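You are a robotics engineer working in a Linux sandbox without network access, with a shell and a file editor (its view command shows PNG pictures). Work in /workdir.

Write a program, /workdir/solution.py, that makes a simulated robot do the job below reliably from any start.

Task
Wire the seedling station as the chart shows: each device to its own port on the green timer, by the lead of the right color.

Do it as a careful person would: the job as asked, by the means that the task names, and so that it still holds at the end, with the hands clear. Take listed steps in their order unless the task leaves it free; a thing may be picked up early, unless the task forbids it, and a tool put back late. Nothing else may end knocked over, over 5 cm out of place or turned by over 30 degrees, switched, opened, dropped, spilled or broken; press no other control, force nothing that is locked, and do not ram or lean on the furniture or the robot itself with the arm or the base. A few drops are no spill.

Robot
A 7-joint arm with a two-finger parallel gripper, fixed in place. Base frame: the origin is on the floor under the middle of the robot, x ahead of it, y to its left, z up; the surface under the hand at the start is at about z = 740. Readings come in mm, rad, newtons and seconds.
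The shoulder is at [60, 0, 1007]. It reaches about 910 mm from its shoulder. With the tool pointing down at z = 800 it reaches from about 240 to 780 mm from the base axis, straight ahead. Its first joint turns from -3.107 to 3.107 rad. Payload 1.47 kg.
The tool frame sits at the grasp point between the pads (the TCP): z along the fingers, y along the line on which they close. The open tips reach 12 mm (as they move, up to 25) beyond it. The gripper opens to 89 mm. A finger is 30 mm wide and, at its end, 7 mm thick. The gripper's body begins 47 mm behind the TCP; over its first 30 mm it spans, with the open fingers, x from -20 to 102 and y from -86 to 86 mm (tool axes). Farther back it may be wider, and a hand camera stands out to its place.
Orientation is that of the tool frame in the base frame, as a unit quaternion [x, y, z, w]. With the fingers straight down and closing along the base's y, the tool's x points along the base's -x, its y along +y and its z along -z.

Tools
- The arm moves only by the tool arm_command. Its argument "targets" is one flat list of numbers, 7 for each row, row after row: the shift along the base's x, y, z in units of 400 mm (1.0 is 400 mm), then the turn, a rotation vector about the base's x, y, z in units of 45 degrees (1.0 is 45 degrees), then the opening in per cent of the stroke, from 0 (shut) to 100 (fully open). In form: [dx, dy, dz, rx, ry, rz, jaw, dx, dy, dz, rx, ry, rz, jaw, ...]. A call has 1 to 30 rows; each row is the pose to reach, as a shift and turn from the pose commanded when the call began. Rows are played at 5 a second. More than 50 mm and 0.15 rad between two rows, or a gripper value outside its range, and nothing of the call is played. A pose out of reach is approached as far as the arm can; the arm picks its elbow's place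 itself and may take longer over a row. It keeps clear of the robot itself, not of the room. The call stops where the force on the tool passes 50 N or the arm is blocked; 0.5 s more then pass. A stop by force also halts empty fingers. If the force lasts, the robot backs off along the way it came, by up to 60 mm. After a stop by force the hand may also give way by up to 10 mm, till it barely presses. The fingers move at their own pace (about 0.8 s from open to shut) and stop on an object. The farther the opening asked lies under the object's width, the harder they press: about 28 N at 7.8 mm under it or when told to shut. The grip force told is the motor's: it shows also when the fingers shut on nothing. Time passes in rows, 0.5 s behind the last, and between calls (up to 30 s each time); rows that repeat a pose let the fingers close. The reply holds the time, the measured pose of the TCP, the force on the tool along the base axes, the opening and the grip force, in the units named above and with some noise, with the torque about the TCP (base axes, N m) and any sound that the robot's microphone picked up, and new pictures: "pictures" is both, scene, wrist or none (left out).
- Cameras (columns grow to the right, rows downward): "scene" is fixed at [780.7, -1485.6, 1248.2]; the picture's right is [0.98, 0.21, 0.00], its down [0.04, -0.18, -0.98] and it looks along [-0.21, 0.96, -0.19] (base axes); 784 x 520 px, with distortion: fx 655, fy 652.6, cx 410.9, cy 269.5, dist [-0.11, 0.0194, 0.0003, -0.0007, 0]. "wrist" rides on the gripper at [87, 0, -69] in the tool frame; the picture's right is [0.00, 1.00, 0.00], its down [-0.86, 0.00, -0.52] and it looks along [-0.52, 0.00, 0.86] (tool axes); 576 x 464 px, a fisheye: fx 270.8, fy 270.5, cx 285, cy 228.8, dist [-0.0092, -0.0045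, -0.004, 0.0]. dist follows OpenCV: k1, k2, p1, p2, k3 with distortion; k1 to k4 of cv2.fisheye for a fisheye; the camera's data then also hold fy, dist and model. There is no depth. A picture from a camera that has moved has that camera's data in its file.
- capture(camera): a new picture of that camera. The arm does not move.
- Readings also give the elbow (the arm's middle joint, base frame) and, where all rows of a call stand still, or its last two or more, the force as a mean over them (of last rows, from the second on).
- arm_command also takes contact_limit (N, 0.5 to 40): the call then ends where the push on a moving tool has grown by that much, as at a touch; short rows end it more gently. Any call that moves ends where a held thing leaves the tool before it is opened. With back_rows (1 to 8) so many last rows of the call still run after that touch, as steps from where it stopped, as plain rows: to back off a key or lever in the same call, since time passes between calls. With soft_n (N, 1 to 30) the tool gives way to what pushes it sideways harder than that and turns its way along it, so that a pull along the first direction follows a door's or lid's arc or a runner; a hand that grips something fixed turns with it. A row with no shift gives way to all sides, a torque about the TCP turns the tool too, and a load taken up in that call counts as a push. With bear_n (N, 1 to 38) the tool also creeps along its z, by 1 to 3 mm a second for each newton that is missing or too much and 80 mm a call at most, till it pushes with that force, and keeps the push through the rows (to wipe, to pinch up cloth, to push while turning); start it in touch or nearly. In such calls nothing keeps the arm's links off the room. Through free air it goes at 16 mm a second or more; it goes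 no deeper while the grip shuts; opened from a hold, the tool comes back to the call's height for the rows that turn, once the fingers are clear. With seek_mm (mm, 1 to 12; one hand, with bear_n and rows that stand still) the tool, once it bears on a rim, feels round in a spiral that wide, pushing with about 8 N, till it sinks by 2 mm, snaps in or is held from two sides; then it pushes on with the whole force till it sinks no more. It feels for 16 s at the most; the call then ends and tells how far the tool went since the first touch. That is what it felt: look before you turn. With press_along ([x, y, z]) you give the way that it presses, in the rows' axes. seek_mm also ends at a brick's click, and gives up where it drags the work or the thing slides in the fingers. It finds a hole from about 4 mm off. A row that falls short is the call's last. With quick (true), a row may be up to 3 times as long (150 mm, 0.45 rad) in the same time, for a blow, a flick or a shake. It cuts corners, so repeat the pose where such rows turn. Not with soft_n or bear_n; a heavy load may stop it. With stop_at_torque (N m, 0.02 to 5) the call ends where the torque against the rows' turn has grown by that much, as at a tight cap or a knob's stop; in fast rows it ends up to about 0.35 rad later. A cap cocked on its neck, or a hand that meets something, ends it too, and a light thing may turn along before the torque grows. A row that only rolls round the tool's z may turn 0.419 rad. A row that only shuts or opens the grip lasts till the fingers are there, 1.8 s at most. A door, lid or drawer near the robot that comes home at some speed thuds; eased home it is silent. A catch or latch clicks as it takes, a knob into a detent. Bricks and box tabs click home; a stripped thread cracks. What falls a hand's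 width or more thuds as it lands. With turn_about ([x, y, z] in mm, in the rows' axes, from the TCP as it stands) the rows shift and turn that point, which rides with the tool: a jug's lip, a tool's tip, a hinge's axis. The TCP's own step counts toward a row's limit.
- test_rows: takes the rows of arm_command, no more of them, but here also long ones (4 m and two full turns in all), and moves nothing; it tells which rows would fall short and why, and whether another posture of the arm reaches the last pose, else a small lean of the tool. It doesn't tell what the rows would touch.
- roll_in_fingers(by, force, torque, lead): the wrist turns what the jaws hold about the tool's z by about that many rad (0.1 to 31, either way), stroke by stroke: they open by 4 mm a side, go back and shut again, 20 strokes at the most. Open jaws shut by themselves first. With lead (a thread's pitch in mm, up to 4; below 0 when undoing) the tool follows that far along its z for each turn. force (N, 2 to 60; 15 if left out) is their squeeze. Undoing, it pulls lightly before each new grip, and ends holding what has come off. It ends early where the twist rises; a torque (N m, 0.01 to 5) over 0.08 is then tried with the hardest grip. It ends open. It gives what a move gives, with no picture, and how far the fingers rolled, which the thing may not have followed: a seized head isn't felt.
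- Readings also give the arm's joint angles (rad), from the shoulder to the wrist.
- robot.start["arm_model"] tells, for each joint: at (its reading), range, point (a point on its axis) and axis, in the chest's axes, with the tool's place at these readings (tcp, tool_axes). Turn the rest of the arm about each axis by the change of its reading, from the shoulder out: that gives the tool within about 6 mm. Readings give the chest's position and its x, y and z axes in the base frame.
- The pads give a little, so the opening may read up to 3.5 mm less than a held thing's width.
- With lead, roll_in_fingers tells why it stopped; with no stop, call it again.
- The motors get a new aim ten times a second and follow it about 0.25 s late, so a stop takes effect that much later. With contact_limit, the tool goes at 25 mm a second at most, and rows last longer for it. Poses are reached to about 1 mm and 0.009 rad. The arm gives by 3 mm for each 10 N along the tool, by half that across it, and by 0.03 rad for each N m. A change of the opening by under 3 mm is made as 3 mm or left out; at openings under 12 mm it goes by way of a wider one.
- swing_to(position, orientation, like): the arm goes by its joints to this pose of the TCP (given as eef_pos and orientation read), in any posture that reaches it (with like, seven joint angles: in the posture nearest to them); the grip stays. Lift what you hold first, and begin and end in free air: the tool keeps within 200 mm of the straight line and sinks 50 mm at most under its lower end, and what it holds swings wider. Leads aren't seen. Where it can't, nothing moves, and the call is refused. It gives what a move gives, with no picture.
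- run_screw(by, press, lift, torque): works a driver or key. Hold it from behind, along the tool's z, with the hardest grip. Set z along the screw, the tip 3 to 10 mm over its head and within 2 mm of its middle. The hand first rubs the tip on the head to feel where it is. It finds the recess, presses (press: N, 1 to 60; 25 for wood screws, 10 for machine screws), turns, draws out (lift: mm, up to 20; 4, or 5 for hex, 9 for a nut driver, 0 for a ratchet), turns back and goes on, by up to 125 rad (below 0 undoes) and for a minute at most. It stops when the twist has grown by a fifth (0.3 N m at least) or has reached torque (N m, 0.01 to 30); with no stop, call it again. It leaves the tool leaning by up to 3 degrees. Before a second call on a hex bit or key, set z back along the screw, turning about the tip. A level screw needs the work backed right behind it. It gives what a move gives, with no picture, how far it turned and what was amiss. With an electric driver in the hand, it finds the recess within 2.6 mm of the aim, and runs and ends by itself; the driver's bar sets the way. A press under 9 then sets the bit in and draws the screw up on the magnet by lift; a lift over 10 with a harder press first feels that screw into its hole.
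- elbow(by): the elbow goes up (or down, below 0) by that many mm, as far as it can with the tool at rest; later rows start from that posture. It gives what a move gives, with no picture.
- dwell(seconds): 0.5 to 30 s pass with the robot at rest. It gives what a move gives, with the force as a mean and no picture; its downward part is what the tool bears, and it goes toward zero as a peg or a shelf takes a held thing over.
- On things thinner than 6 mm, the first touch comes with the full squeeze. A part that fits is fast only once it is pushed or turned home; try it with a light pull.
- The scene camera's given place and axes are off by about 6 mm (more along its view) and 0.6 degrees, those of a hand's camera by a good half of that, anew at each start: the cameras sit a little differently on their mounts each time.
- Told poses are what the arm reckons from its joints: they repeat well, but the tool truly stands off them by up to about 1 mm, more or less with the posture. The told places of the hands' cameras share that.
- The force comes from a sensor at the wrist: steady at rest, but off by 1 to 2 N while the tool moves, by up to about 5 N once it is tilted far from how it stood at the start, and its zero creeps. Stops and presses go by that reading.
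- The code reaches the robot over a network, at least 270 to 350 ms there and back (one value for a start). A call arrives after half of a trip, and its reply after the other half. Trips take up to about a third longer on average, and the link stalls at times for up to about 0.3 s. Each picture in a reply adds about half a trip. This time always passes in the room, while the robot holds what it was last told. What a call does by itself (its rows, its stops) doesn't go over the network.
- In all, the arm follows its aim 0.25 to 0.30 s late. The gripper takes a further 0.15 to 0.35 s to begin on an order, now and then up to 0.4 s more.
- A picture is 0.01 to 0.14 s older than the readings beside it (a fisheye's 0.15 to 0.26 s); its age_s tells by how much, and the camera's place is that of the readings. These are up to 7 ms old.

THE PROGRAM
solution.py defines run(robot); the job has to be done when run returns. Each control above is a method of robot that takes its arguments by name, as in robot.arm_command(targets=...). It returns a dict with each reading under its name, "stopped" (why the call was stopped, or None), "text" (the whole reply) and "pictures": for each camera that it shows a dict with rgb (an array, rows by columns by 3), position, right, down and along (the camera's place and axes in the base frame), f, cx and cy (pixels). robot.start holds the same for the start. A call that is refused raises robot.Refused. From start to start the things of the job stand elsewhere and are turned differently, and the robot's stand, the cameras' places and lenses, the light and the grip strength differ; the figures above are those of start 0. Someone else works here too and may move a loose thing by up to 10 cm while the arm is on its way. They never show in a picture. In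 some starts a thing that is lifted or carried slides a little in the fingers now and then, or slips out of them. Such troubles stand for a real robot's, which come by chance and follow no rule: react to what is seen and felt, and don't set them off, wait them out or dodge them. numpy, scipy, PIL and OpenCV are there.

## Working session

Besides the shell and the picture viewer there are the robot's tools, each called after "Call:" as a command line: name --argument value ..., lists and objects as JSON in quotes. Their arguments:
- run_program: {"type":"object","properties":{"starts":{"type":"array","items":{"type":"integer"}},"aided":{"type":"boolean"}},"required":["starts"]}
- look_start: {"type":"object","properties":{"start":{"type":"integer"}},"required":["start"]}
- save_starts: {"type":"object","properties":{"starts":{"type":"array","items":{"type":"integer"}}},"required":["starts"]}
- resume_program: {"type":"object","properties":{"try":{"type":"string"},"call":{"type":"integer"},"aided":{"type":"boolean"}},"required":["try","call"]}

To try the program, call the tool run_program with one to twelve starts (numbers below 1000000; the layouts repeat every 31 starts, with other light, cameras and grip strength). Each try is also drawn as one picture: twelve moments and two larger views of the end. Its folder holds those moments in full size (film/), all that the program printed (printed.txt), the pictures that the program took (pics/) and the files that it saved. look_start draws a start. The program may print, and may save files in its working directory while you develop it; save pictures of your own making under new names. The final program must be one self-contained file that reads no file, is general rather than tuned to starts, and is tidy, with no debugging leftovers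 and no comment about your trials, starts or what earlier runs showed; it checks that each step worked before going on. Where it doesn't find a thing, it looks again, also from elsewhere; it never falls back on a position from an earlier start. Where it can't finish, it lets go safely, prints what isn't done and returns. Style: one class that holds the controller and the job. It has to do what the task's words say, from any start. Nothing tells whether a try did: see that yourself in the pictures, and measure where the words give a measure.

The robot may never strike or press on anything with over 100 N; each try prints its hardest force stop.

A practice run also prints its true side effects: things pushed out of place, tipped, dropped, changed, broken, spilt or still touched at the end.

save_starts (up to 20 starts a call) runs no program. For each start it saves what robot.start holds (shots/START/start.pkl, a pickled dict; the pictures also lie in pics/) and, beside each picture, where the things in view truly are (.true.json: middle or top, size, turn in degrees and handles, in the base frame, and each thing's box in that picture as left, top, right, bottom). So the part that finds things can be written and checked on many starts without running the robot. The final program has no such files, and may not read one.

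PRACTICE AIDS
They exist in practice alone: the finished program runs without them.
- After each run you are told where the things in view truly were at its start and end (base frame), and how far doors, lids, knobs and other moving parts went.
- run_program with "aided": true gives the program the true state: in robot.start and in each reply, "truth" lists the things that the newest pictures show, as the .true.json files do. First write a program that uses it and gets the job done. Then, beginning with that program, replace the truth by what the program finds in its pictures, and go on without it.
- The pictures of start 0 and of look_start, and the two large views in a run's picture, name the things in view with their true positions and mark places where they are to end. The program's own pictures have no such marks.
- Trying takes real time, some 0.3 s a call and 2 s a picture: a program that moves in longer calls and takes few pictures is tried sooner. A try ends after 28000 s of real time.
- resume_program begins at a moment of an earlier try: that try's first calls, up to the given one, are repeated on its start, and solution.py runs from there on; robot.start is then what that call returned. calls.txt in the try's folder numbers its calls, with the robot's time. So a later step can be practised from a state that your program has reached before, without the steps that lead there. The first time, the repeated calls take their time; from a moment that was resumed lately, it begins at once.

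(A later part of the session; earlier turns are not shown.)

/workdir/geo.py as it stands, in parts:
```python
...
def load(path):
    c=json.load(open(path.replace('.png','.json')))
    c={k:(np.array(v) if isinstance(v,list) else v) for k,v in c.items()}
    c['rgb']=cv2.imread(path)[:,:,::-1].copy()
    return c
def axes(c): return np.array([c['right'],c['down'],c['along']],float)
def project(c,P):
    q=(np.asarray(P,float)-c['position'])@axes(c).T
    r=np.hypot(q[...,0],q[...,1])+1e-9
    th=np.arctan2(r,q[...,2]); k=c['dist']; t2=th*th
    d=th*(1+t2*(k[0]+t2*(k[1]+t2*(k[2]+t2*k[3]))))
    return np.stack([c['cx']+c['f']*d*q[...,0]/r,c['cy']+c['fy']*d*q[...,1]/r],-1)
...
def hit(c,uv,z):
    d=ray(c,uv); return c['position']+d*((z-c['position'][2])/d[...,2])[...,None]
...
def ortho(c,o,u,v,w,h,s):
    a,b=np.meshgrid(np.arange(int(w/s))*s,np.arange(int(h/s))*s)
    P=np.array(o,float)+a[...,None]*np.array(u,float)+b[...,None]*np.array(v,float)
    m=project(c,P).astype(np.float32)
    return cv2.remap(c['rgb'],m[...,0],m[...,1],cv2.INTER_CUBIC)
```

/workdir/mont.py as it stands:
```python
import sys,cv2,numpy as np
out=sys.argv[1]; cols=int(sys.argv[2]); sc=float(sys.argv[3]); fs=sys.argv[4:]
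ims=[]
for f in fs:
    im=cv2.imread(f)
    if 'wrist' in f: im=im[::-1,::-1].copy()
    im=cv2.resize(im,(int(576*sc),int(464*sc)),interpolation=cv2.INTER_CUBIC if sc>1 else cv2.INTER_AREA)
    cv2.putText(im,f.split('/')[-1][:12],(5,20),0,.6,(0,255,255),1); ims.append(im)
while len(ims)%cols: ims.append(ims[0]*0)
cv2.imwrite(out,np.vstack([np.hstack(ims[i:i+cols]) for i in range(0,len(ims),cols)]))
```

```bash
cd /workdir; python3 - <<'E'
from geo import *
D='runs/004_start2/pics/'
ims=[]
for n in ('002','005','006','008'):
    c=load(D+n+'_wrist.png')
    im=ortho(c,[444,230,900],[0,-1,0],[0,0,-1],620,180,0.33)
    ims.append(im)
cv2.imwrite('v/a.jpg',np.vstack(ims)[:,:,::-1])
c=load(D+'015_wrist.png')
im=ortho(c,[600,-460,748],[0,-1,0],[-1,0,0],100,110,0.12)
c=load(D+'011_wrist.png')
im2=cv2.resize(c['rgb'][::-1,::-1][30:230,200:380],(int(180*im.shape[0]/200),im.shape[0]),interpolation=cv2.INTER_CUBIC)
cv2.imwrite('v/b.jpg',np.hstack([im,im2])[:,:,::-1])
E
```

```text
(no output)
```

View /workdir/v/a.jpg

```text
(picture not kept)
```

View /workdir/v/b.jpg

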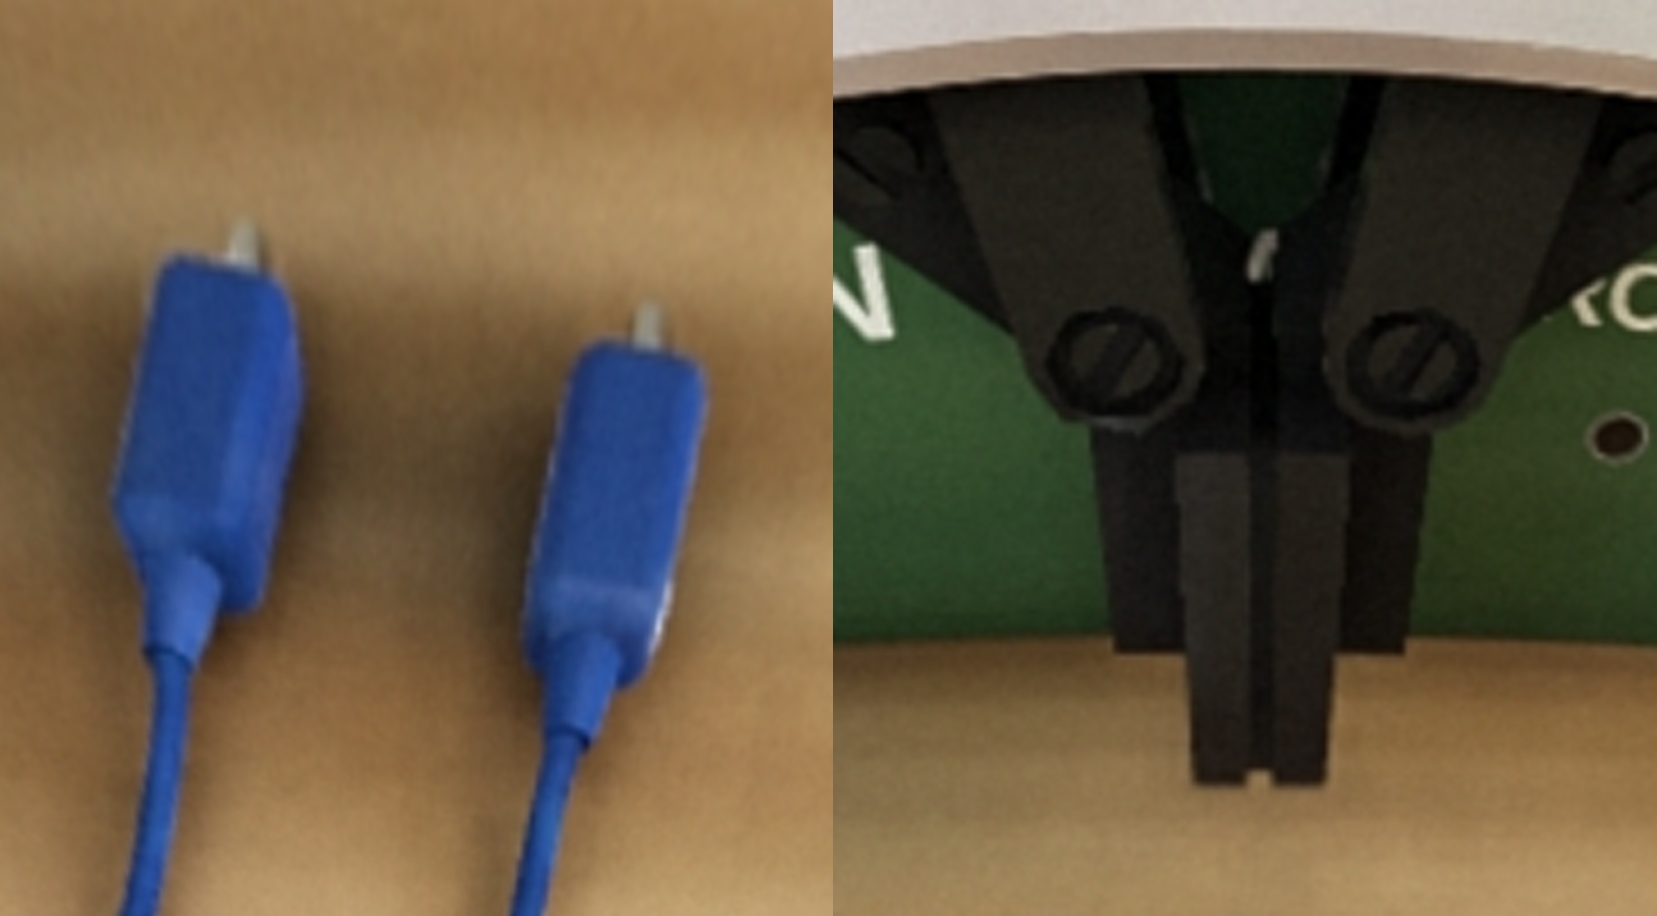

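```bash
cd /workdir; cat > cal0.py <<'E'
from geo import *
from scipy.optimize import least_squares
from scipy.spatial.transform import Rotation as Rot
D='runs/004_start2/pics/'
def ringscore(g,s):
    n=int(6.0/s); y,x=np.mgrid[-n:n+1,-n:n+1]*s; r=np.hypot(x,y)
    B=np.array([np.exp(-.5*((r-r0)/.6)**2)*(r<6) for r0 in np.arange(0,6.1,.75)])
    m=(r<6).ravel(); A=np.vstack([m*1.0,x.ravel()*m,y.ravel()*m,B.reshape(len(B),-1)]).T
    Q,_=np.linalg.qr(A)
    e=sum(cv2.filter2D(g,-1,Q[:,i].reshape(r.shape).astype(np.float32))**2 for i in range(3,Q.shape[1]))
    b=sum(cv2.filter2D(g,-1,Q[:,i].reshape(r.shape).astype(np.float32))**2 for i in range(3))
    tot=cv2.filter2D(g*g,-1,m.reshape(r.shape).astype(np.float32))-b
    return e/(tot+1e-3*m.sum())
obs=[]
ys=np.array([238,158,78,26,-26,-78,-158,-238])-68.
for n in ('001','002','004','005','006','008','009','010','011'):
    c=load(D+n+'_wrist.png')
    for i,y in enumerate(ys):
        s=.25; o=np.array([438,y+12,792.])
        im=ortho(c,o,[0,-1,0],[0,0,-1],24,24,s).astype(np.float32)
        sc=ringscore(im.mean(2),s)[24:-24,24:-24]
        a,b=np.unravel_index(sc.argmax(),sc.shape)
        P=o+np.array([0,-(b+24)*s,-(a+24)*s])
        if sc.max()>.6 and abs(y-c['position'][1])<200:
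            obs.append((c,i,project(c,P))); print(n,i,P.round(2),sc.max().round(2))
def res(x):
    out=[]
    for c,i,uv in obs:
        A=axes(c); c2=dict(c); A2=Rot.from_rotvec(x[:3]).as_matrix()@A
        c2.update(right=A2[0],down=A2[1],along=A2[2],position=c['position']+x[3:6]@A)
        out+=list(project(c2,x[6:].reshape(8,3)[i])-uv)
    return np.r_[out,x[:3]/.006*.3,x[3:6]/3*.3]
x0=np.r_[np.zeros(6),np.c_[np.full(8,438),ys,np.full(8,780)].ravel()]
r=least_squares(res,x0); print(r.x[:6],r.x[6:].reshape(8,3).round(2),np.diff(r.x[7::3]),np.std(r.fun))
E
python3 cal0.py
```

```text
001 1 [438.    86.75 781.5 ] 0.94
001 2 [438.     7.75 780.75] 0.9
001 3 [438.   -44.5  780.75] 0.92
001 4 [438.   -96.75 781.  ] 0.92
001 5 [ 438.  -148.5  781. ] 0.89
001 6 [ 438.   -227.5   781.25] 0.86
002 5 [ 438.   -148.5   781.75] 0.96
002 7 [ 438.   -307.75  781.25] 0.95
004 3 [438.   -44.75 781.75] 0.94
004 4 [438.  -97.  781.5] 0.95
004 5 [ 438.  -149.   781.5] 0.96
004 6 [ 438.   -228.25  781.25] 0.97
004 7 [ 438.   -308.25  781.25] 0.93
005 1 [438.    86.75 782.25] 0.99
005 2 [438.    7.5 782. ] 0.97
005 3 [438.   -44.75 782.  ] 0.96
005 4 [438.   -96.75 781.75] 0.96
005 5 [ 438.   -148.75  781.75] 0.97
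005 6 [ 438.   -227.75  781.5 ] 0.97
005 7 [ 438.  -307.5  781.5] 0.83
006 0 [438.   166.25 782.25] 0.91
006 2 [438.     7.25 781.75] 0.96
006 3 [438.   -44.75 781.75] 0.97
006 5 [ 438.  -148.5  781.5] 0.95
008 0 [438.   166.   781.75] 0.93
008 1 [438.   86.  781.5] 1.0
008 3 [438.   -44.75 781.25] 0.96
008 4 [438.   -96.75 781.  ] 0.94
009 0 [438.   166.75 782.  ] 0.95
009 1 [438.    86.75 782.  ] 1.0
009 2 [438.     8.   781.75] 0.94
009 3 [438.   -43.75 781.75] 0.93
010 1 [438.    85.75 782.75] 0.99
010 3 [438.   -44.75 782.5 ] 0.97
010 4 [438.  -96.5 782.5] 0.96
010 6 [ 438.   -226.75  782.25] 0.95
011 1 [438.    85.5  782.75] 1.0
011 2 [438.     6.75 782.75] 0.96
011 3 [438.   -46.75 774.25] 0.65
011 4 [438.   -96.75 782.5 ] 0.96
011 5 [ 438.   -148.5   782.25] 0.95
011 6 [ 438.   -227.    782.25] 0.96
[ 0.00254136  0.00467296 -0.00118634 -0.28887507 -1.17209157 -0.56663697] [[ 438.35  165.56  781.16]
 [ 437.68   85.05  781.77]
 [ 437.45    6.06  781.83]
 [ 436.62  -46.46  780.7 ]
 [ 437.41  -98.07  781.81]
 [ 437.2  -150.15  781.68]
 [ 437.28 -229.47  781.67]
 [ 436.12 -308.93  781.79]] [-80.51319879 -78.98790043 -52.52271953 -51.60550501 -52.08572709
 -79.3176898  -79.45679845] 1.109914187723422
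```

```bash
cd /workdir; cat > wire.py <<'E'
from geo import *
import sys
def box(u0,u1,v0,v1,z0,z1):
    L=[]
    for a in (u0,u1):
        for b in (v0,v1): L.append([(a,b,z0),(a,b,z1)])
        for z in (z0,z1): L.append([(a,v0,z),(a,v1,z)])
    for b in (v0,v1):
        for z in (z0,z1): L.append([(u0,b,z),(u1,b,z)])
    return L
def circ(c,a,b,r):
    t=np.linspace(0,2*np.pi,25); P=np.array(c)+r*(np.cos(t)[:,None]*a+np.sin(t)[:,None]*b)
    return [[P[i],P[i+1]] for i in range(24)]
X,Y,Z=np.eye(3)
L=box(0,85,-108,108,0,115)
for v in (236.5,157.5,-157.5,-236.5): L+=box(0,70,v-32,v+32,0,75)
L+=circ((25,-236.5,128),Y,Z,53)+circ((62,-236.5,128),Y,Z,53)
L+=circ((150,-157.5,70),X,Y,41)+circ((150,-157.5,0),X,Y,30)
L+=box(160,320,180,295,0,42)
L+=[[(52,157.5,75),(52,157.5,130)],[(52,157.5,130),(200,157.5,300)],[(52,-157.5,75),(52,-157.5,130)],[(52,-157.5,130),(150,-157.5,130)]]
def draw(c,o,yaw,sc=3):
    R=np.array([[np.cos(yaw),-np.sin(yaw),0],[np.sin(yaw),np.cos(yaw),0],[0,0,1]])
    im=cv2.resize(c['rgb'][:,:,::-1],None,fx=sc,fy=sc,interpolation=cv2.INTER_CUBIC)
    for a,b in L:
        P=np.linspace(a,b,10)@R.T+o
        cv2.polylines(im,[((project(c,P)+.5)*sc*8).astype(np.int32)],False,(255,0,255),1,cv2.LINE_AA,3)
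    return im[::-1,::-1]
if __name__=='__main__':
    D='runs/004_start2/pics/'
    o=np.array([437.3,-71.5,740])
    a=draw(load(D+'001_wrist.png'),o,0)[100:950]
    b=draw(load(D+'017_wrist.png'),o,0)[542:,:864]
    c=draw(load(D+'013_wrist.png'),o,0)[400:1250,:864]
    cv2.imwrite('v/a.jpg',np.vstack([a,np.hstack([b,c])]))
E
python3 wire.py
```

```text
(no output)
```

View /workdir/v/a.jpg

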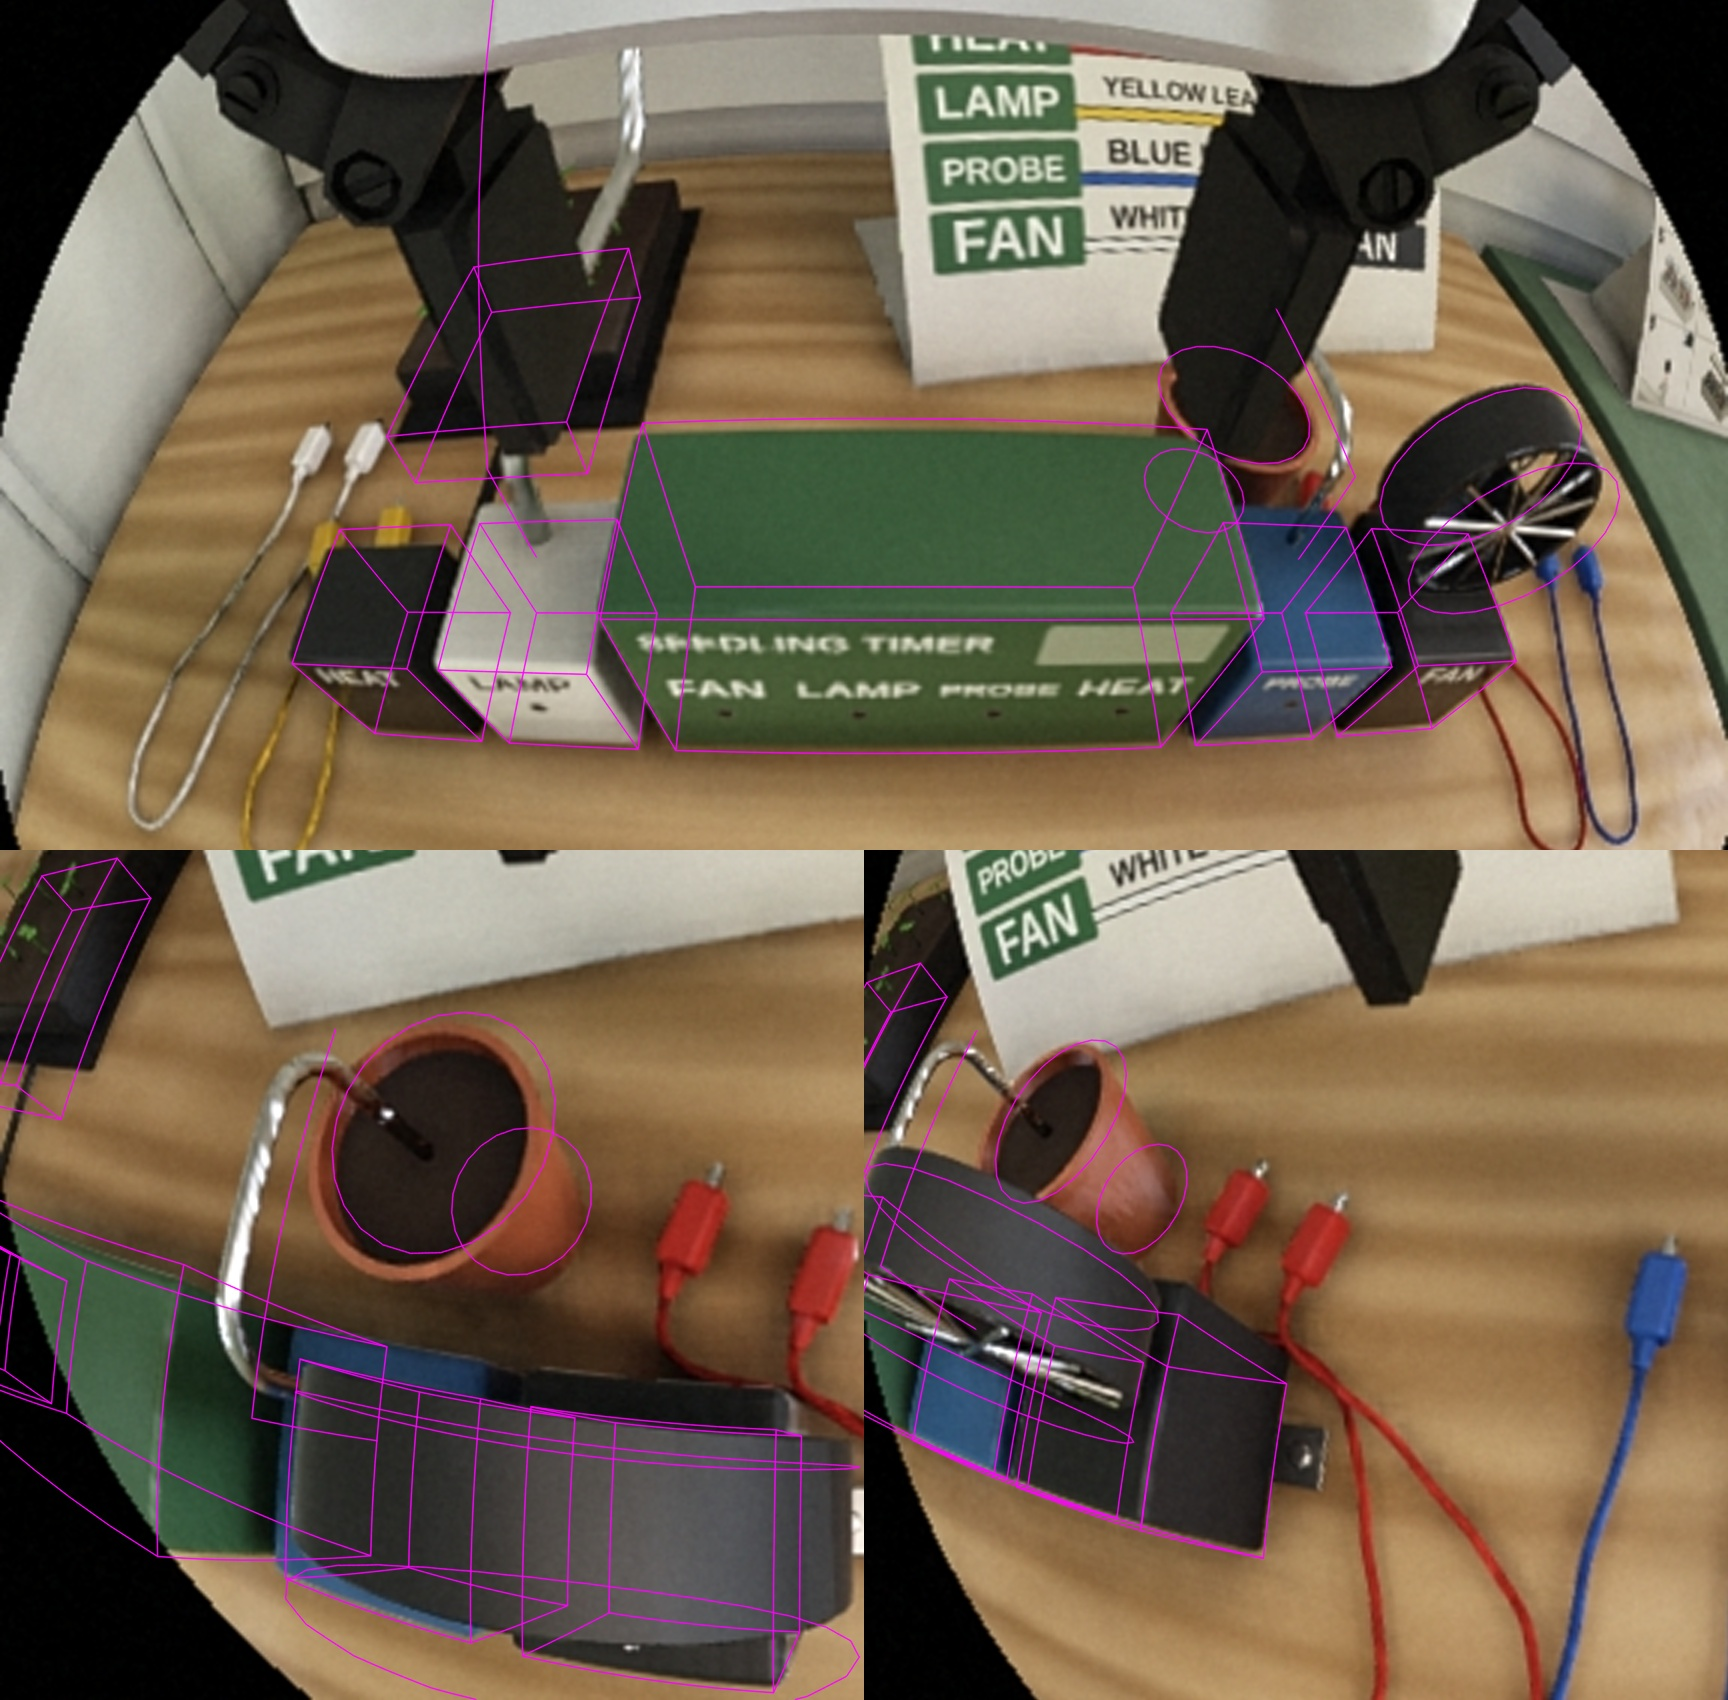

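```bash
cd /workdir; cat > st0.py <<'E'
from geo import *
import time
TZ=740
def classes(rgb):
    im=cv2.GaussianBlur(rgb.astype(np.float32),(0,0),1.0)+6
    r,g,b=np.log(im).transpose(2,0,1)
    sg=lambda x:1/(1+np.exp(-np.clip(x,-20,20)))
    lum=im.mean(2)
    wood=sg((r-b-.35)/.08)*sg((r-g-.05)/.04)*sg((lum-45)/8)
    green=sg((g-r-.18)/.05)*sg((g-b-.1)/.05)
    blue=sg((b-r-.45)/.1)*sg((b-g-.1)/.05)
    plain=sg((.4-np.abs(r-b))/.06)*sg((.18-np.abs(r-g))/.04)
    return dict(wood=wood,green=green,blue=blue,white=plain*sg((lum-85)/10),dark=sg((65-lum)/8)*(1-green)*(1-blue)*sg((lum-10)/2))
def grid(us,vs,zs): return np.stack(np.meshgrid(us,vs,zs),-1).reshape(-1,3).astype(float)
PARTS=[('green',3,grid([6,40,74],np.linspace(-100,100,9),[114])),('green',1,grid([0],np.linspace(-100,100,9),[8,40])),
 ('blue',1.5,grid([6,40,74],[-183,-157,-131],[75])),('white',1.5,grid([6,35,74],[183,157,131],[75])),
 ('dark',1,grid([6,30,54],[210,236,262],[75])),('dark',.5,grid([5,25],[-210,-236,-262],[75])),
 ('wood',2,grid([-12,-80],np.linspace(-260,260,12),[0]))]
def find(c):
    M=classes(c['rgb'])
    def score(H):
        cs,sn=np.cos(H[:,2:]),np.sin(H[:,2:]); tot=0
        for k,w,P in PARTS:
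            W=np.stack([H[:,:1]+cs*P[:,0]-sn*P[:,1],H[:,1:2]+sn*P[:,0]+cs*P[:,1],np.broadcast_to(TZ+P[:,2],(len(H),len(P)))],-1)
            uv=project(c,W).astype(np.float32)
            tot=tot+w*cv2.remap(M[k],uv[...,0],uv[...,1],cv2.INTER_LINEAR).mean(1)
        return tot
    v,u=np.nonzero(M['green'][::6,::6]>.6)
    S=hit(c,np.c_[u,v]*6.,TZ+114)[:,:2]; S=S[np.hypot(*S.T)<800]
    S=np.unique(np.round(S/25),axis=0)*25
    yaws=np.radians(np.arange(-50,51,6))
    H=np.array([[x-40*np.cos(a),y-40*np.sin(a),a] for x,y in S for a in np.arctan2(y,x)+yaws])
    s=score(H); best=[]
    for h in H[np.argsort(-s)[:5]]:
        for st in (12,6,3,1.5):
            G=h+grid(*[np.arange(-2,3)]*3)*[st,st,st/250]; q=score(G); h=G[q.argmax()]
        best.append((q.max(),h))
    return max(best,key=lambda t:t[0])
if __name__=='__main__':
    import wire
    ims=[];out={}
    for s in range(31):
        c=load(f'shots/{s}/pics/000_wrist.png'); t=time.time(); q,h=find(c)
        R=np.array([[np.cos(h[2]),-np.sin(h[2])],[np.sin(h[2]),np.cos(h[2])]])
        th={}
        for cam in ('scene','wrist'):
            for x in json.load(open(f'shots/{s}/pics/000_{cam}.true.json'))['things']:
                if 'plug' in x['name']: th[tuple(x['centre'])]=(x['name'][0],*((np.array(x['centre'][:2])-h[:2])@R).round().astype(int).tolist(),int(x['yaw']+90-np.degrees(h[2])))
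        print(s,round(q,1),h[:2].round(),np.degrees(h[2]).round(1),'shoulder',((np.array([60,0])-h[:2])@R).round(),sorted(th.values()))
        out[s]=h
        ims.append(cv2.resize(wire.draw(c,np.r_[h[:2],740],h[2],1),(288,232),interpolation=cv2.INTER_AREA))
    ims.append(ims[0]*0); pickle.dump(out,open('st0.pkl','wb'))
    cv2.imwrite('v/a.jpg',np.vstack([np.hstack(ims[i:i+8]) for i in range(0,32,8)]))
E
time python3 st0.py
```

```text
0 9.0 [351. 401.] 45.4 shoulder [-489.  -75.] [('b', 73, -464, 28), ('b', 96, -506, 28), ('r', 108, -318, 2), ('r', 110, -366, 2), ('w', 99, 457, 5), ('w', 101, 411, 4), ('y', 120, 327, -21)]
1 7.8 [435. 329.] 46.2 shoulder [-497.   42.] [('b', 56, -445, 2), ('b', 58, -493, 2), ('r', 157, -351, -16), ('r', 170, -305, -16), ('w', 127, 309, -36), ('w', 155, 349, -36), ('y', -11, 329, -30), ('y', 13, 370, -30)]
2 8.4 [433. -69.] -0.1 shoulder [-373.   68.] [('b', 105, -462, -10), ('b', 115, -415, -10), ('r', 147, -231, -18), ('w', 190, 339, -3), ('w', 192, 387, -3), ('y', 112, 335, 11), ('y', 121, 288, 11)]
3 8.3 [434. 325.] 45.1 shoulder [-494.   36.] [('b', 80, -434, -4), ('b', 84, -386, -4), ('r', 99, -319, -28), ('r', 122, -277, -28), ('w', 21, 471, 23), ('w', 41, 427, 23), ('y', 139, 289, -16), ('y', 152, 335, -16)]
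4 8.5 [357. 402.] 45.7 shoulder [-495.  -68.] [('b', -11, -483, -26), ('b', 6, -443, -23), ('w', -5, 335, 0), ('w', -5, 383, 0), ('y', 150, 346, 13), ('y', 161, 299, 13)]
5 8.6 [456. 360.] 46.4 shoulder [-534.   39.] [('b', -6, -496, -36), ('b', 23, -458, -36), ('r', 141, -275, 10), ('r', 149, -322, 10), ('w', 165, 382, -25), ('w', 186, 425, -25), ('y', 109, 269, -12), ('y', 119, 316, -12)]
6 6.9 [323. 360.] 44.8 shoulder [-440.  -71.] [('b', 49, -424, 26), ('b', 70, -467, 26), ('r', 185, -320, -5), ('r', 189, -273, -5), ('w', 20, 409, -26), ('w', 42, 452, -26), ('y', 101, 306, -25), ('y', 122, 349, -25)]
7 6.8 [425. 337.] 44.8 shoulder [-496.   18.] [('b', 98, -453, -27), ('b', 124, -410, -27), ('r', 84, -309, 27), ('r', 108, -358, 29), ('w', 122, 439, 0), ('w', 124, 488, 0), ('y', 131, 322, 4), ('y', 135, 275, 4)]
8 8.9 [429. 397.] 44.0 shoulder [-542.  -30.] [('b', 24, -393, 18), ('b', 39, -438, 18), ('r', 144, -308, 0), ('r', 145, -355, 0), ('w', 115, 435, 24), ('w', 136, 392, 25), ('y', 97, 290, -17), ('y', 109, 329, -22)]
9 8.0 [392. 294.] 45.3 shoulder [-442.   29.] [('b', 82, -429, -29), ('b', 105, -387, -29), ('r', 111, -341, -6), ('r', 114, -292, -6), ('w', 114, 487, 3), ('w', 117, 439, 3), ('y', 156, 302, -24), ('y', 175, 345, -24)]
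10 8.7 [351. 405.] 45.3 shoulder [-493.  -78.] [('b', 166, -472, -26), ('b', 198, -435, -24), ('r', 182, -298, 19), ('r', 198, -344, 19), ('w', 92, 449, 15), ('w', 105, 403, 15), ('y', 142, 330, 32), ('y', 168, 289, 32)]
11 7.3 [465. 301.] 44.6 shoulder [-499.   70.] [('b', 118, -459, -2), ('b', 121, -411, -2), ('r', 98, -363, -18), ('r', 113, -317, -18)]
12 8.2 [423. 341.] 45.0 shoulder [-498.   16.] [('b', 28, -459, -2), ('b', 30, -411, -2), ('r', 86, -321, 28), ('r', 109, -363, 28), ('w', 74, 466, 21), ('w', 91, 421, 21), ('y', 107, 332, 7), ('y', 114, 286, 7)]
13 8.6 [358. 338.] 45.2 shoulder [-450.  -27.] [('b', 66, -422, 8), ('b', 74, -469, 8), ('r', 91, -291, 6), ('r', 96, -340, 6), ('w', 70, 453, -22), ('w', 88, 498, -22), ('y', 42, 322, -5), ('y', 46, 371, -5)]
14 8.4 [456. 296.] 45.9 shoulder [-488.   78.] [('b', 27, -449, 5), ('b', 31, -497, 5), ('r', 87, -368, -26), ('r', 109, -325, -26), ('w', 42, 432, 7), ('w', 48, 384, 7), ('y', 120, 310, 0), ('y', 120, 358, 0)]
15 8.4 [462. 298.] 44.7 shoulder [-495.   71.] [('b', 96, -449, 11), ('b', 105, -497, 11), ('r', 8, -330, 5), ('r', 13, -378, 5), ('w', 38, 406, -14), ('w', 50, 452, -14), ('y', 146, 299, -13), ('y', 157, 346, -13)]
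16 7.6 [389. 367.] 46.4 shoulder [-492.  -15.] [('b', 165, -465, -40), ('b', 196, -428, -40), ('r', 112, -325, -28), ('r', 135, -283, -28), ('w', 155, 408, -13), ('w', 166, 454, -13), ('y', 95, 341, 15), ('y', 108, 295, 15)]
17 7.0 [ 444. -114.] 0.9 shoulder [-382.  119.] [('b', -45, -495, -31), ('b', -20, -454, -31), ('r', 122, -339, -3), ('r', 125, -291, -3), ('w', 35, 472, 22), ('w', 54, 428, 22), ('y', 137, 335, 18), ('y', 152, 288, 18)]
18 7.9 [398. 366.] 45.5 shoulder [-498.  -15.] [('b', 41, -443, -11), ('b', 51, -396, -11), ('r', 96, -332, -4), ('r', 99, -284, -4), ('w', 98, 442, -33), ('w', 126, 482, -33), ('y', -15, 313, -28), ('y', 8, 355, -28)]
19 8.0 [523. 361.] 45.3 shoulder [-582.   76.] [('b', 35, -461, -23), ('b', 53, -417, -23), ('r', 161, -289, -13), ('r', 173, -243, -13), ('w', 87, 374, -16), ('w', 100, 420, -13), ('y', -13, 291, -38), ('y', 9, 328, -34)]
20 8.4 [437. -82.] 0.9 shoulder [-375.   88.] [('b', 39, -457, -15), ('b', 52, -410, -15), ('r', 131, -239, 13), ('r', 141, -286, 13), ('w', 45, 470, 11), ('w', 54, 423, 11), ('y', 143, 315, -30), ('y', 168, 357, -29)]
21 8.5 [396. 371.] 45.2 shoulder [-500.  -22.] [('b', 219, -388, 25), ('b', 240, -432, 25), ('r', 123, -365, -4), ('r', 127, -317, -4), ('w', 118, 471, 26), ('w', 139, 428, 26), ('y', 45, 378, 9), ('y', 53, 331, 9)]
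22 7.8 [437.  74.] 1.5 shoulder [-379.  -64.] [('b', 16, -441, -4), ('b', 19, -393, -4), ('r', 121, -267, -11), ('r', 130, -220, -11), ('w', 202, 410, -33), ('w', 228, 450, -33), ('y', 131, 349, 24), ('y', 151, 305, 24)]
23 8.0 [311. 368.] 45.5 shoulder [-438.  -80.] [('b', 107, -503, -33), ('b', 133, -463, -33), ('r', 147, -234, 0), ('r', 148, -282, 0), ('w', 156, 380, -6), ('w', 162, 428, -6), ('y', 125, 288, -14), ('y', 138, 334, -14)]
24 8.2 [485.  78.] 0.1 shoulder [-425.  -77.] [('b', 184, -477, -10), ('b', 192, -429, -10), ('r', 117, -366, -10), ('r', 125, -319, -10), ('w', 102, 407, -32), ('w', 127, 447, -32), ('y', 116, 342, 14), ('y', 128, 296, 14)]
25 7.3 [360. 334.] 44.8 shoulder [-448.  -25.] [('b', -23, -418, 8), ('b', -17, -465, 8), ('r', 127, -297, -4), ('r', 131, -248, -4), ('w', 175, 408, -29), ('w', 198, 450, -29), ('y', -39, 337, 4), ('y', -34, 289, 4)]
26 7.5 [320. 367.] 45.6 shoulder [-444.  -71.] [('b', 81, -432, 9), ('b', 89, -479, 9), ('r', 164, -335, 29), ('r', 187, -378, 29), ('w', 6, 448, -10), ('w', 15, 495, -10), ('y', 148, 335, 30), ('y', 172, 294, 30)]
27 8.2 [429. 317.] 47.2 shoulder [-484.   55.] [('b', 65, -431, 31), ('b', 91, -473, 31), ('r', 115, -342, -9), ('r', 122, -294, -9), ('w', 118, 489, 8), ('w', 125, 441, 8), ('y', 167, 286, -21), ('y', 185, 330, -21)]
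28 8.8 [485.  81.] 0.3 shoulder [-426.  -79.] [('b', 164, -397, 27), ('b', 187, -439, 27), ('r', 153, -338, -6), ('r', 157, -291, -6), ('w', 181, 454, 11), ('w', 191, 407, 11), ('y', 24, 328, -23), ('y', 44, 372, -23)]
29 8.3 [323. 367.] 44.7 shoulder [-445.  -77.] [('b', 175, -414, 7), ('b', 181, -462, 7), ('r', 219, -255, 4), ('r', 222, -303, 4), ('w', -17, 469, 12), ('w', -8, 422, 12), ('y', 159, 310, -8), ('y', 167, 358, -8)]
30 9.2 [461. 359.] 44.8 shoulder [-537.   28.] [('b', -7, -415, 33), ('b', 19, -456, 33), ('r', 78, -314, 20), ('r', 95, -360, 20), ('w', 79, 439, -29), ('w', 102, 481, -29), ('y', 162, 319, -5), ('y', 167, 367, -5)]
real	0m1.714s
user	0m1.676s
sys	0m0.127s
```

```bash
cd /workdir; cat > proto.py <<'E'
import numpy as np
from scipy.spatial.transform import Rotation as Rot
def pose(yaw,pitch=0):
    return Rot.from_euler('z',yaw,degrees=True)*Rot.from_euler('y',-pitch,degrees=True)*Rot.from_quat([0,1,0,0])
def brief(o):
    keep=[l for l in o['text'].split('\n') if not l.startswith(('chest','elbow','joints allow'))]
    print(' | '.join(keep), '| STOP' if o['stopped'] else '')
class C:
    def __init__(s,r):
        s.r=r; s.p=np.array(r.start['eef_pos'],float); s.R=Rot.from_quat(r.start['orientation']); s.j=100
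    def sync(s,o):
        s.p=np.array(o['eef_pos'],float); s.R=Rot.from_quat(o['orientation'])
    def move(s,p=None,R=None,j=None,pics=None,step=40,hold=2,**k):
        R=R or s.R; j=s.j if j is None else j; p=s.p if p is None else p
        d=np.array(p,float)-s.p; rv=(R*s.R.inv()).as_rotvec()
        n=int(max(1,np.ceil(np.linalg.norm(d)/step),np.ceil(np.linalg.norm(rv)/0.13)))
        rows=[]
        for i in list(range(1,n+1))+[n]*hold:
            rows+=list(d*i/n/400)+list(rv*i/n/(np.pi/4))+[j]
        if pics: k['pictures']=pics
        o=s.r.arm_command(targets=[float(x) for x in rows],**k)
        s.p=np.array(p,float); s.R=R; s.j=j
        if o['stopped'] or 'out of reach' in o['text']: s.sync(o)
        brief(o); return o
    def grip_at(s,g,yaw,tilt,**k):
        R=pose(yaw,tilt); return s.move(np.array(g)-R.apply([0,0,20.5]),R,**k)
E
cat > solution.py <<'E'
import sys; sys.path.insert(0,'/workdir')
from proto import *
def run(robot):
    c=C(robot); T=10
    a=np.radians(-11); d=np.array([np.cos(a),np.sin(a),0])
    g=np.array([546,-485,748.])-5*d
    c.grip_at(g+[-20,20,120],-11,T,j=35)
    c.grip_at(g+[0,0,30],-11,T,pics='wrist')
    o=c.grip_at(g+[0,0,-5],-11,T,contact_limit=4,step=4)
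    c.move(c.p+[0,0,1])
    c.move(j=0,pics='wrist',hold=4)
    c.move(c.p+[0,0,50],pics='wrist')
    c.grip_at([380,-400,830],0,T)
    S=np.array([437.3,-228.5,782])
    c.grip_at(S+[-60,0,0],0,T,pics='wrist')
    c.grip_at(S+[-38,0,0],0,T,pics='both')
    c.grip_at(S+[-15,0,0],0,T,contact_limit=5,step=2,pics='wrist')
    for i in range(8):
        o=c.move(c.p+[1.5,0,0])
        if o['force'][0]<-30: break
    c.move(pics='wrist')
    c.move(j=35,hold=4,pics='wrist')
    c.move(c.p+[-10,0,60],pics='both')
    c.grip_at([450,-400,950],-30,T,j=100,pics='both')
E
```

```text
(no output)
```

Call:
run_program --starts '[2]'

```text
start 2: the program ran to its end; ended at 45 s after 22 calls; force stops 0; side effects: none; picture: runs/005_start2/film.png
truly, at the start (base frame, mm): red lead middle [459.0, -385.0, 744.0]; red plug middle [579.0, -301.0, 748.0], turned -109.0 degrees; yellow lead middle [439.0, 241.0, 743.0]; yellow plug middle [545.0, 265.0, 748.0], turned -79.0 degrees; yellow plug middle [554.0, 218.0, 748.0], turned -79.0 degrees; blue lead middle [431.0, -487.0, 743.0]; blue plug middle [546.0, -485.0, 748.0], turned -101.0 degrees; blue plug middle [536.0, -532.0, 748.0], turned -101.0 degrees; white lead middle [478.0, 329.0, 742.0]; white plug middle [626.0, 317.0, 748.0], turned -94.0 degrees; white plug middle [623.0, 269.0, 748.0], turned -94.0 degrees
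truly, at the end (base frame, mm): red lead middle [454.0, -373.0, 744.0]; red plug middle [579.0, -301.0, 748.0], turned -109.0 degrees; yellow lead middle [439.0, 241.0, 743.0]; yellow plug middle [545.0, 265.0, 748.0], turned -79.0 degrees; yellow plug middle [554.0, 218.0, 748.0], turned -79.0 degrees; blue lead middle [337.0, -330.0, 750.0]; blue plug middle [419.0, -227.0, 779.0], turned -90.0 degrees; blue plug middle [443.0, -450.0, 749.0], turned -125.0 degrees; white lead middle [478.0, 329.0, 742.0]; white plug middle [626.0, 317.0, 748.0], turned -94.0 degrees; white plug middle [623.0, 269.0, 748.0], turned -94.0 degrees; wiring chart middle [793.0, -260.0, 873.0], turned -78.0 degrees
0.4, -227.2, 799.6] | orientation: [0.003, 0.997, 0.001, 0.079] | force: [-7.9, 1.1, 3.4] | mean force: [-7.89, 1.2, 3.44] | torque: [0.05, 0.08, 0.05] | opening: 16.0 | finger_force: 27.6 | joint angles: [-0.82, 0.082, 0.227, 2.548, 0.19, 0.391, 2.379] 
t: 31.1 | eef_pos: [410.7, -227.2, 799.6] | orientation: [0.003, 0.997, 0.002, 0.078] | force: [-9.8, 1.2, 4.3] | mean force: [-9.75, 1.2, 4.27] | torque: [0.05, 0.08, 0.06] | opening: 16.0 | finger_force: 27.8 | joint angles: [-0.82, 0.084, 0.227, 2.546, 0.187, 0.393, 2.382] 
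t: 32.5 | eef_pos: [411.1, -227.2, 799.6] | orientation: [0.002, 0.997, 0.002, 0.078] | force: [-11.6, 2.2, 5.6] | mean force: [-11.53, 2.17, 5.55] | torque: [0.08, 0.09, 0.08] | opening: 16.0 | finger_force: 28.3 | joint angles: [-0.82, 0.084, 0.225, 2.543, 0.187, 0.396, 2.382] 
t: 33.9 | eef_pos: [411.5, -227.2, 799.6] | orientation: [0.003, 0.997, 0.002, 0.077] | force: [-14.2, 2.2, 6.9] | mean force: [-14.23, 2.23, 6.86] | torque: [0.07, 0.12, 0.08] | opening: 16.0 | finger_force: 27.7 | joint angles: [-0.819, 0.086, 0.225, 2.539, 0.183, 0.4, 2.388] 
t: 35.3 | eef_pos: [412.0, -227.0, 799.7] | orientation: [0.004, 0.997, 0.003, 0.076] | force: [-17.1, 2.1, 8.0] | mean force: [-16.98, 2.09, 7.97] | torque: [0.06, 0.14, 0.08] | opening: 16.0 | finger_force: 27.8 | joint angles: [-0.817, 0.087, 0.223, 2.538, 0.18, 0.401, 2.395] 
t: 36.8 | eef_pos: [412.0, -227.0, 799.7] | orientation: [0.004, 0.997, 0.003, 0.076] | force: [-17.0, 2.2, 7.9] | mean force: [-16.96, 2.11, 7.98] | torque: [0.05, 0.13, 0.08] | opening: 16.0 | finger_force: 27.6 | joint angles: [-0.817, 0.087, 0.223, 2.538, 0.18, 0.401, 2.395] 
t: 39.9 | eef_pos: [411.9, -227.0, 799.7] | orientation: [0.004, 0.997, 0.003, 0.076] | force: [0.0, -0.2, 0.1] | mean force: [-0.05, -0.11, 0.16] | torque: [0.03, 0.01, 0.01] | opening: 30.8 | finger_force: 0.1 | joint angles: [-0.817, 0.086, 0.223, 2.539, 0.182, 0.401, 2.391] 
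t: 41.7 | eef_pos: [409.4, -227.1, 859.9] | orientation: [0.003, 0.997, 0.001, 0.079] | force: [-0.1, -0.3, -0.1] | mean force: [-0.21, -0.06, 0.21] | torque: [0.05, -0.04, 0.01] | opening: 30.8 | finger_force: 0.0 | joint angles: [-0.812, -0.087, 0.209, 2.515, 0.195, 0.59, 2.389] 
t: 44.5 | eef_pos: [445.9, -398.7, 970.0] | orientation: [0.26, 0.962, -0.022, 0.082] | force: [-0.1, 0.2, 0.2] | mean force: [-0.05, -0.19, 0.43] | torque: [-0.02, -0.01, 0.0] | opening: 88.8 | finger_force: 0.0 | joint angles: [-0.892, 0.162, 0.079, 1.881, 0.044, 0.935, 2.831]
```

```bash
cd /workdir; D=$(ls -d runs/* | tail -1); echo $D; cat $D/printed.txt | cut -c1-420 | head -14;  python3 mont.py v/a.jpg 3 1.2 $(ls $D/pics/*wrist.png | tail -n +2 | head -9)
```

```text
runs/005_start2
t: 3.1 | eef_pos: [518.4, -463.4, 888.2] | orientation: [0.095, 0.992, -0.006, 0.085] | force: [-0.2, -0.1, 0.4] | mean force: [0.45, -0.45, 0.07] | torque: [0.01, -0.01, 0.01] | opening: 31.2 | finger_force: 0.0 | joint angles: [-0.899, 0.59, 0.101, 1.496, 0.059, 0.922, 2.482] 
t: 5.0 | eef_pos: [537.7, -483.4, 798.1] | orientation: [0.095, 0.992, -0.007, 0.087] | force: [0.0, -0.1, 0.2] | mean force: [0.14, -0.3, -0.14] | torque: [0.01, 0.0, 0.0] | opening: 31.2 | finger_force: 0.1 | joint angles: [-0.873, 0.808, 0.075, 1.4, 0.07, 0.796, 2.463] 
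t: 8.1 | eef_pos: [538.3, -483.8, 767.1] | orientation: [0.095, 0.992, -0.007, 0.087] | force: [-0.3, 0.0, 0.5] | mean force: [-0.94, 0.51, 4.5] | torque: [0.03, -0.01, 0.01] | opening: 31.2 | finger_force: 0.1 | joint angles: [-0.887, 0.864, 0.094, 1.398, 0.047, 0.744, 2.47] | stopped in row 11: the force on the tool changed by as much as was asked; the commanded pose now lies on the row's line, as far along as the 
t: 9.6 | eef_pos: [538.1, -483.9, 768.0] | orientation: [0.095, 0.992, -0.007, 0.087] | force: [-0.3, -0.2, -0.1] | mean force: [-0.19, -0.11, 0.0] | torque: [0.02, -0.04, 0.01] | opening: 31.2 | finger_force: 0.0 | joint angles: [-0.887, 0.862, 0.094, 1.398, 0.049, 0.744, 2.47] 
t: 12.1 | eef_pos: [538.1, -483.9, 767.9] | orientation: [0.095, 0.992, -0.007, 0.087] | force: [-0.3, -0.2, 0.0] | mean force: [-0.2, -0.17, -0.02] | torque: [0.02, -0.04, 0.01] | opening: 16.0 | finger_force: 27.7 | joint angles: [-0.887, 0.862, 0.094, 1.398, 0.049, 0.744, 2.47] 
t: 14.0 | eef_pos: [537.9, -483.7, 817.6] | orientation: [0.095, 0.992, -0.007, 0.087] | force: [-0.3, 0.0, 0.0] | mean force: [-0.33, -0.03, 0.1] | torque: [0.01, -0.03, 0.0] | opening: 16.0 | finger_force: 27.9 | joint angles: [-0.88, 0.78, 0.086, 1.388, 0.059, 0.834, 2.471] 
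t: 16.5 | eef_pos: [376.4, -399.8, 849.8] | orientation: [0.002, 0.996, -0.002, 0.086] | force: [0.1, -0.2, -0.1] | mean force: [-0.4, 0.21, -0.1] | torque: [0.03, -0.01, 0.01] | opening: 16.0 | finger_force: 28.0 | joint angles: [-1.052, 0.225, 0.113, 2.155, 0.182, 0.665, 2.065] 
t: 18.8 | eef_pos: [373.6, -228.8, 801.9] | orientation: [0.002, 0.996, -0.002, 0.086] | force: [0.1, -0.2, 0.2] | mean force: [0.15, 0.22, 0.06] | torque: [0.03, 0.02, 0.02] | opening: 16.0 | finger_force: 27.9 | joint angles: [-0.864, -0.012, 0.22, 2.655, 0.284, 0.37, 2.244] 
t: 20.4 | eef_pos: [395.3, -228.7, 801.9] | orientation: [0.002, 0.996, -0.002, 0.086] | force: [0.1, 0.1, 0.0] | mean force: [0.31, 0.0, 0.0] | torque: [-0.02, -0.01, 0.0] | opening: 16.0 | finger_force: 28.0 | joint angles: [-0.845, 0.037, 0.23, 2.599, 0.241, 0.372, 2.313] 
t: 23.5 | eef_pos: [408.8, -227.0, 799.3] | orientation: [0.001, 0.997, 0.0, 0.082] | force: [1.8, 0.8, -0.7] | torque: [0.03, -0.01, 0.04] | opening: 16.0 | finger_force: 27.9 | joint angles: [-0.826, 0.075, 0.23, 2.559, 0.202, 0.38, 2.363] | stopped in row 10: the force on the tool changed by as much as was asked; the commanded pose now lies on the row's line, as far along as the tool got | STOP
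t: 25.1 | eef_pos: [408.1, -226.8, 799.4] | orientation: [0.003, 0.997, 0.001, 0.081] | force: [-2.5, 0.6, 1.2] | mean force: [-2.5, 0.57, 1.18] | torque: [0.02, 0.02, 0.03] | opening: 16.0 | finger_force: 27.7 | joint angles: [-0.826, 0.075, 0.229, 2.559, 0.199, 0.384, 2.368] 
t: 26.6 | eef_pos: [408.6, -226.9, 799.4] | orientation: [0.002, 0.997, 0.001, 0.08] | force: [-4.2, 1.3, 2.0] | mean force: [-4.09, 1.28, 1.94] | torque: [0.08, 0.02, 0.07] | opening: 16.0 | finger_force: 27.9 | joint angles: [-0.826, 0.077, 0.229, 2.555, 0.199, 0.387, 2.368] 
t: 28.0 | eef_pos: [409.4, -227.0, 799.6] | orientation: [0.002, 0.997, 0.001, 0.079] | force: [-5.9, 1.3, 2.8] | mean force: [-5.88, 1.28, 2.61] | torque: [0.06, 0.04, 0.06] | opening: 16.0 | finger_force: 27.9 | joint angles: [-0.824, 0.079, 0.227, 2.552, 0.195, 0.389, 2.372] 
t: 29.6 | eef_pos: [410.4, -227.2, 799.6] | orientation: [0.003, 0.997, 0.001, 0.079] | force: [-7.9, 1.1, 3.4] | mean force: [-7.89, 1.2, 3.44] | torque: [0.05, 0.08, 0.05] | opening: 16.0 | finger_force: 27.6 | joint angles: [-0.82, 0.082, 0.227, 2.548, 0.19, 0.391, 2.379] 
```

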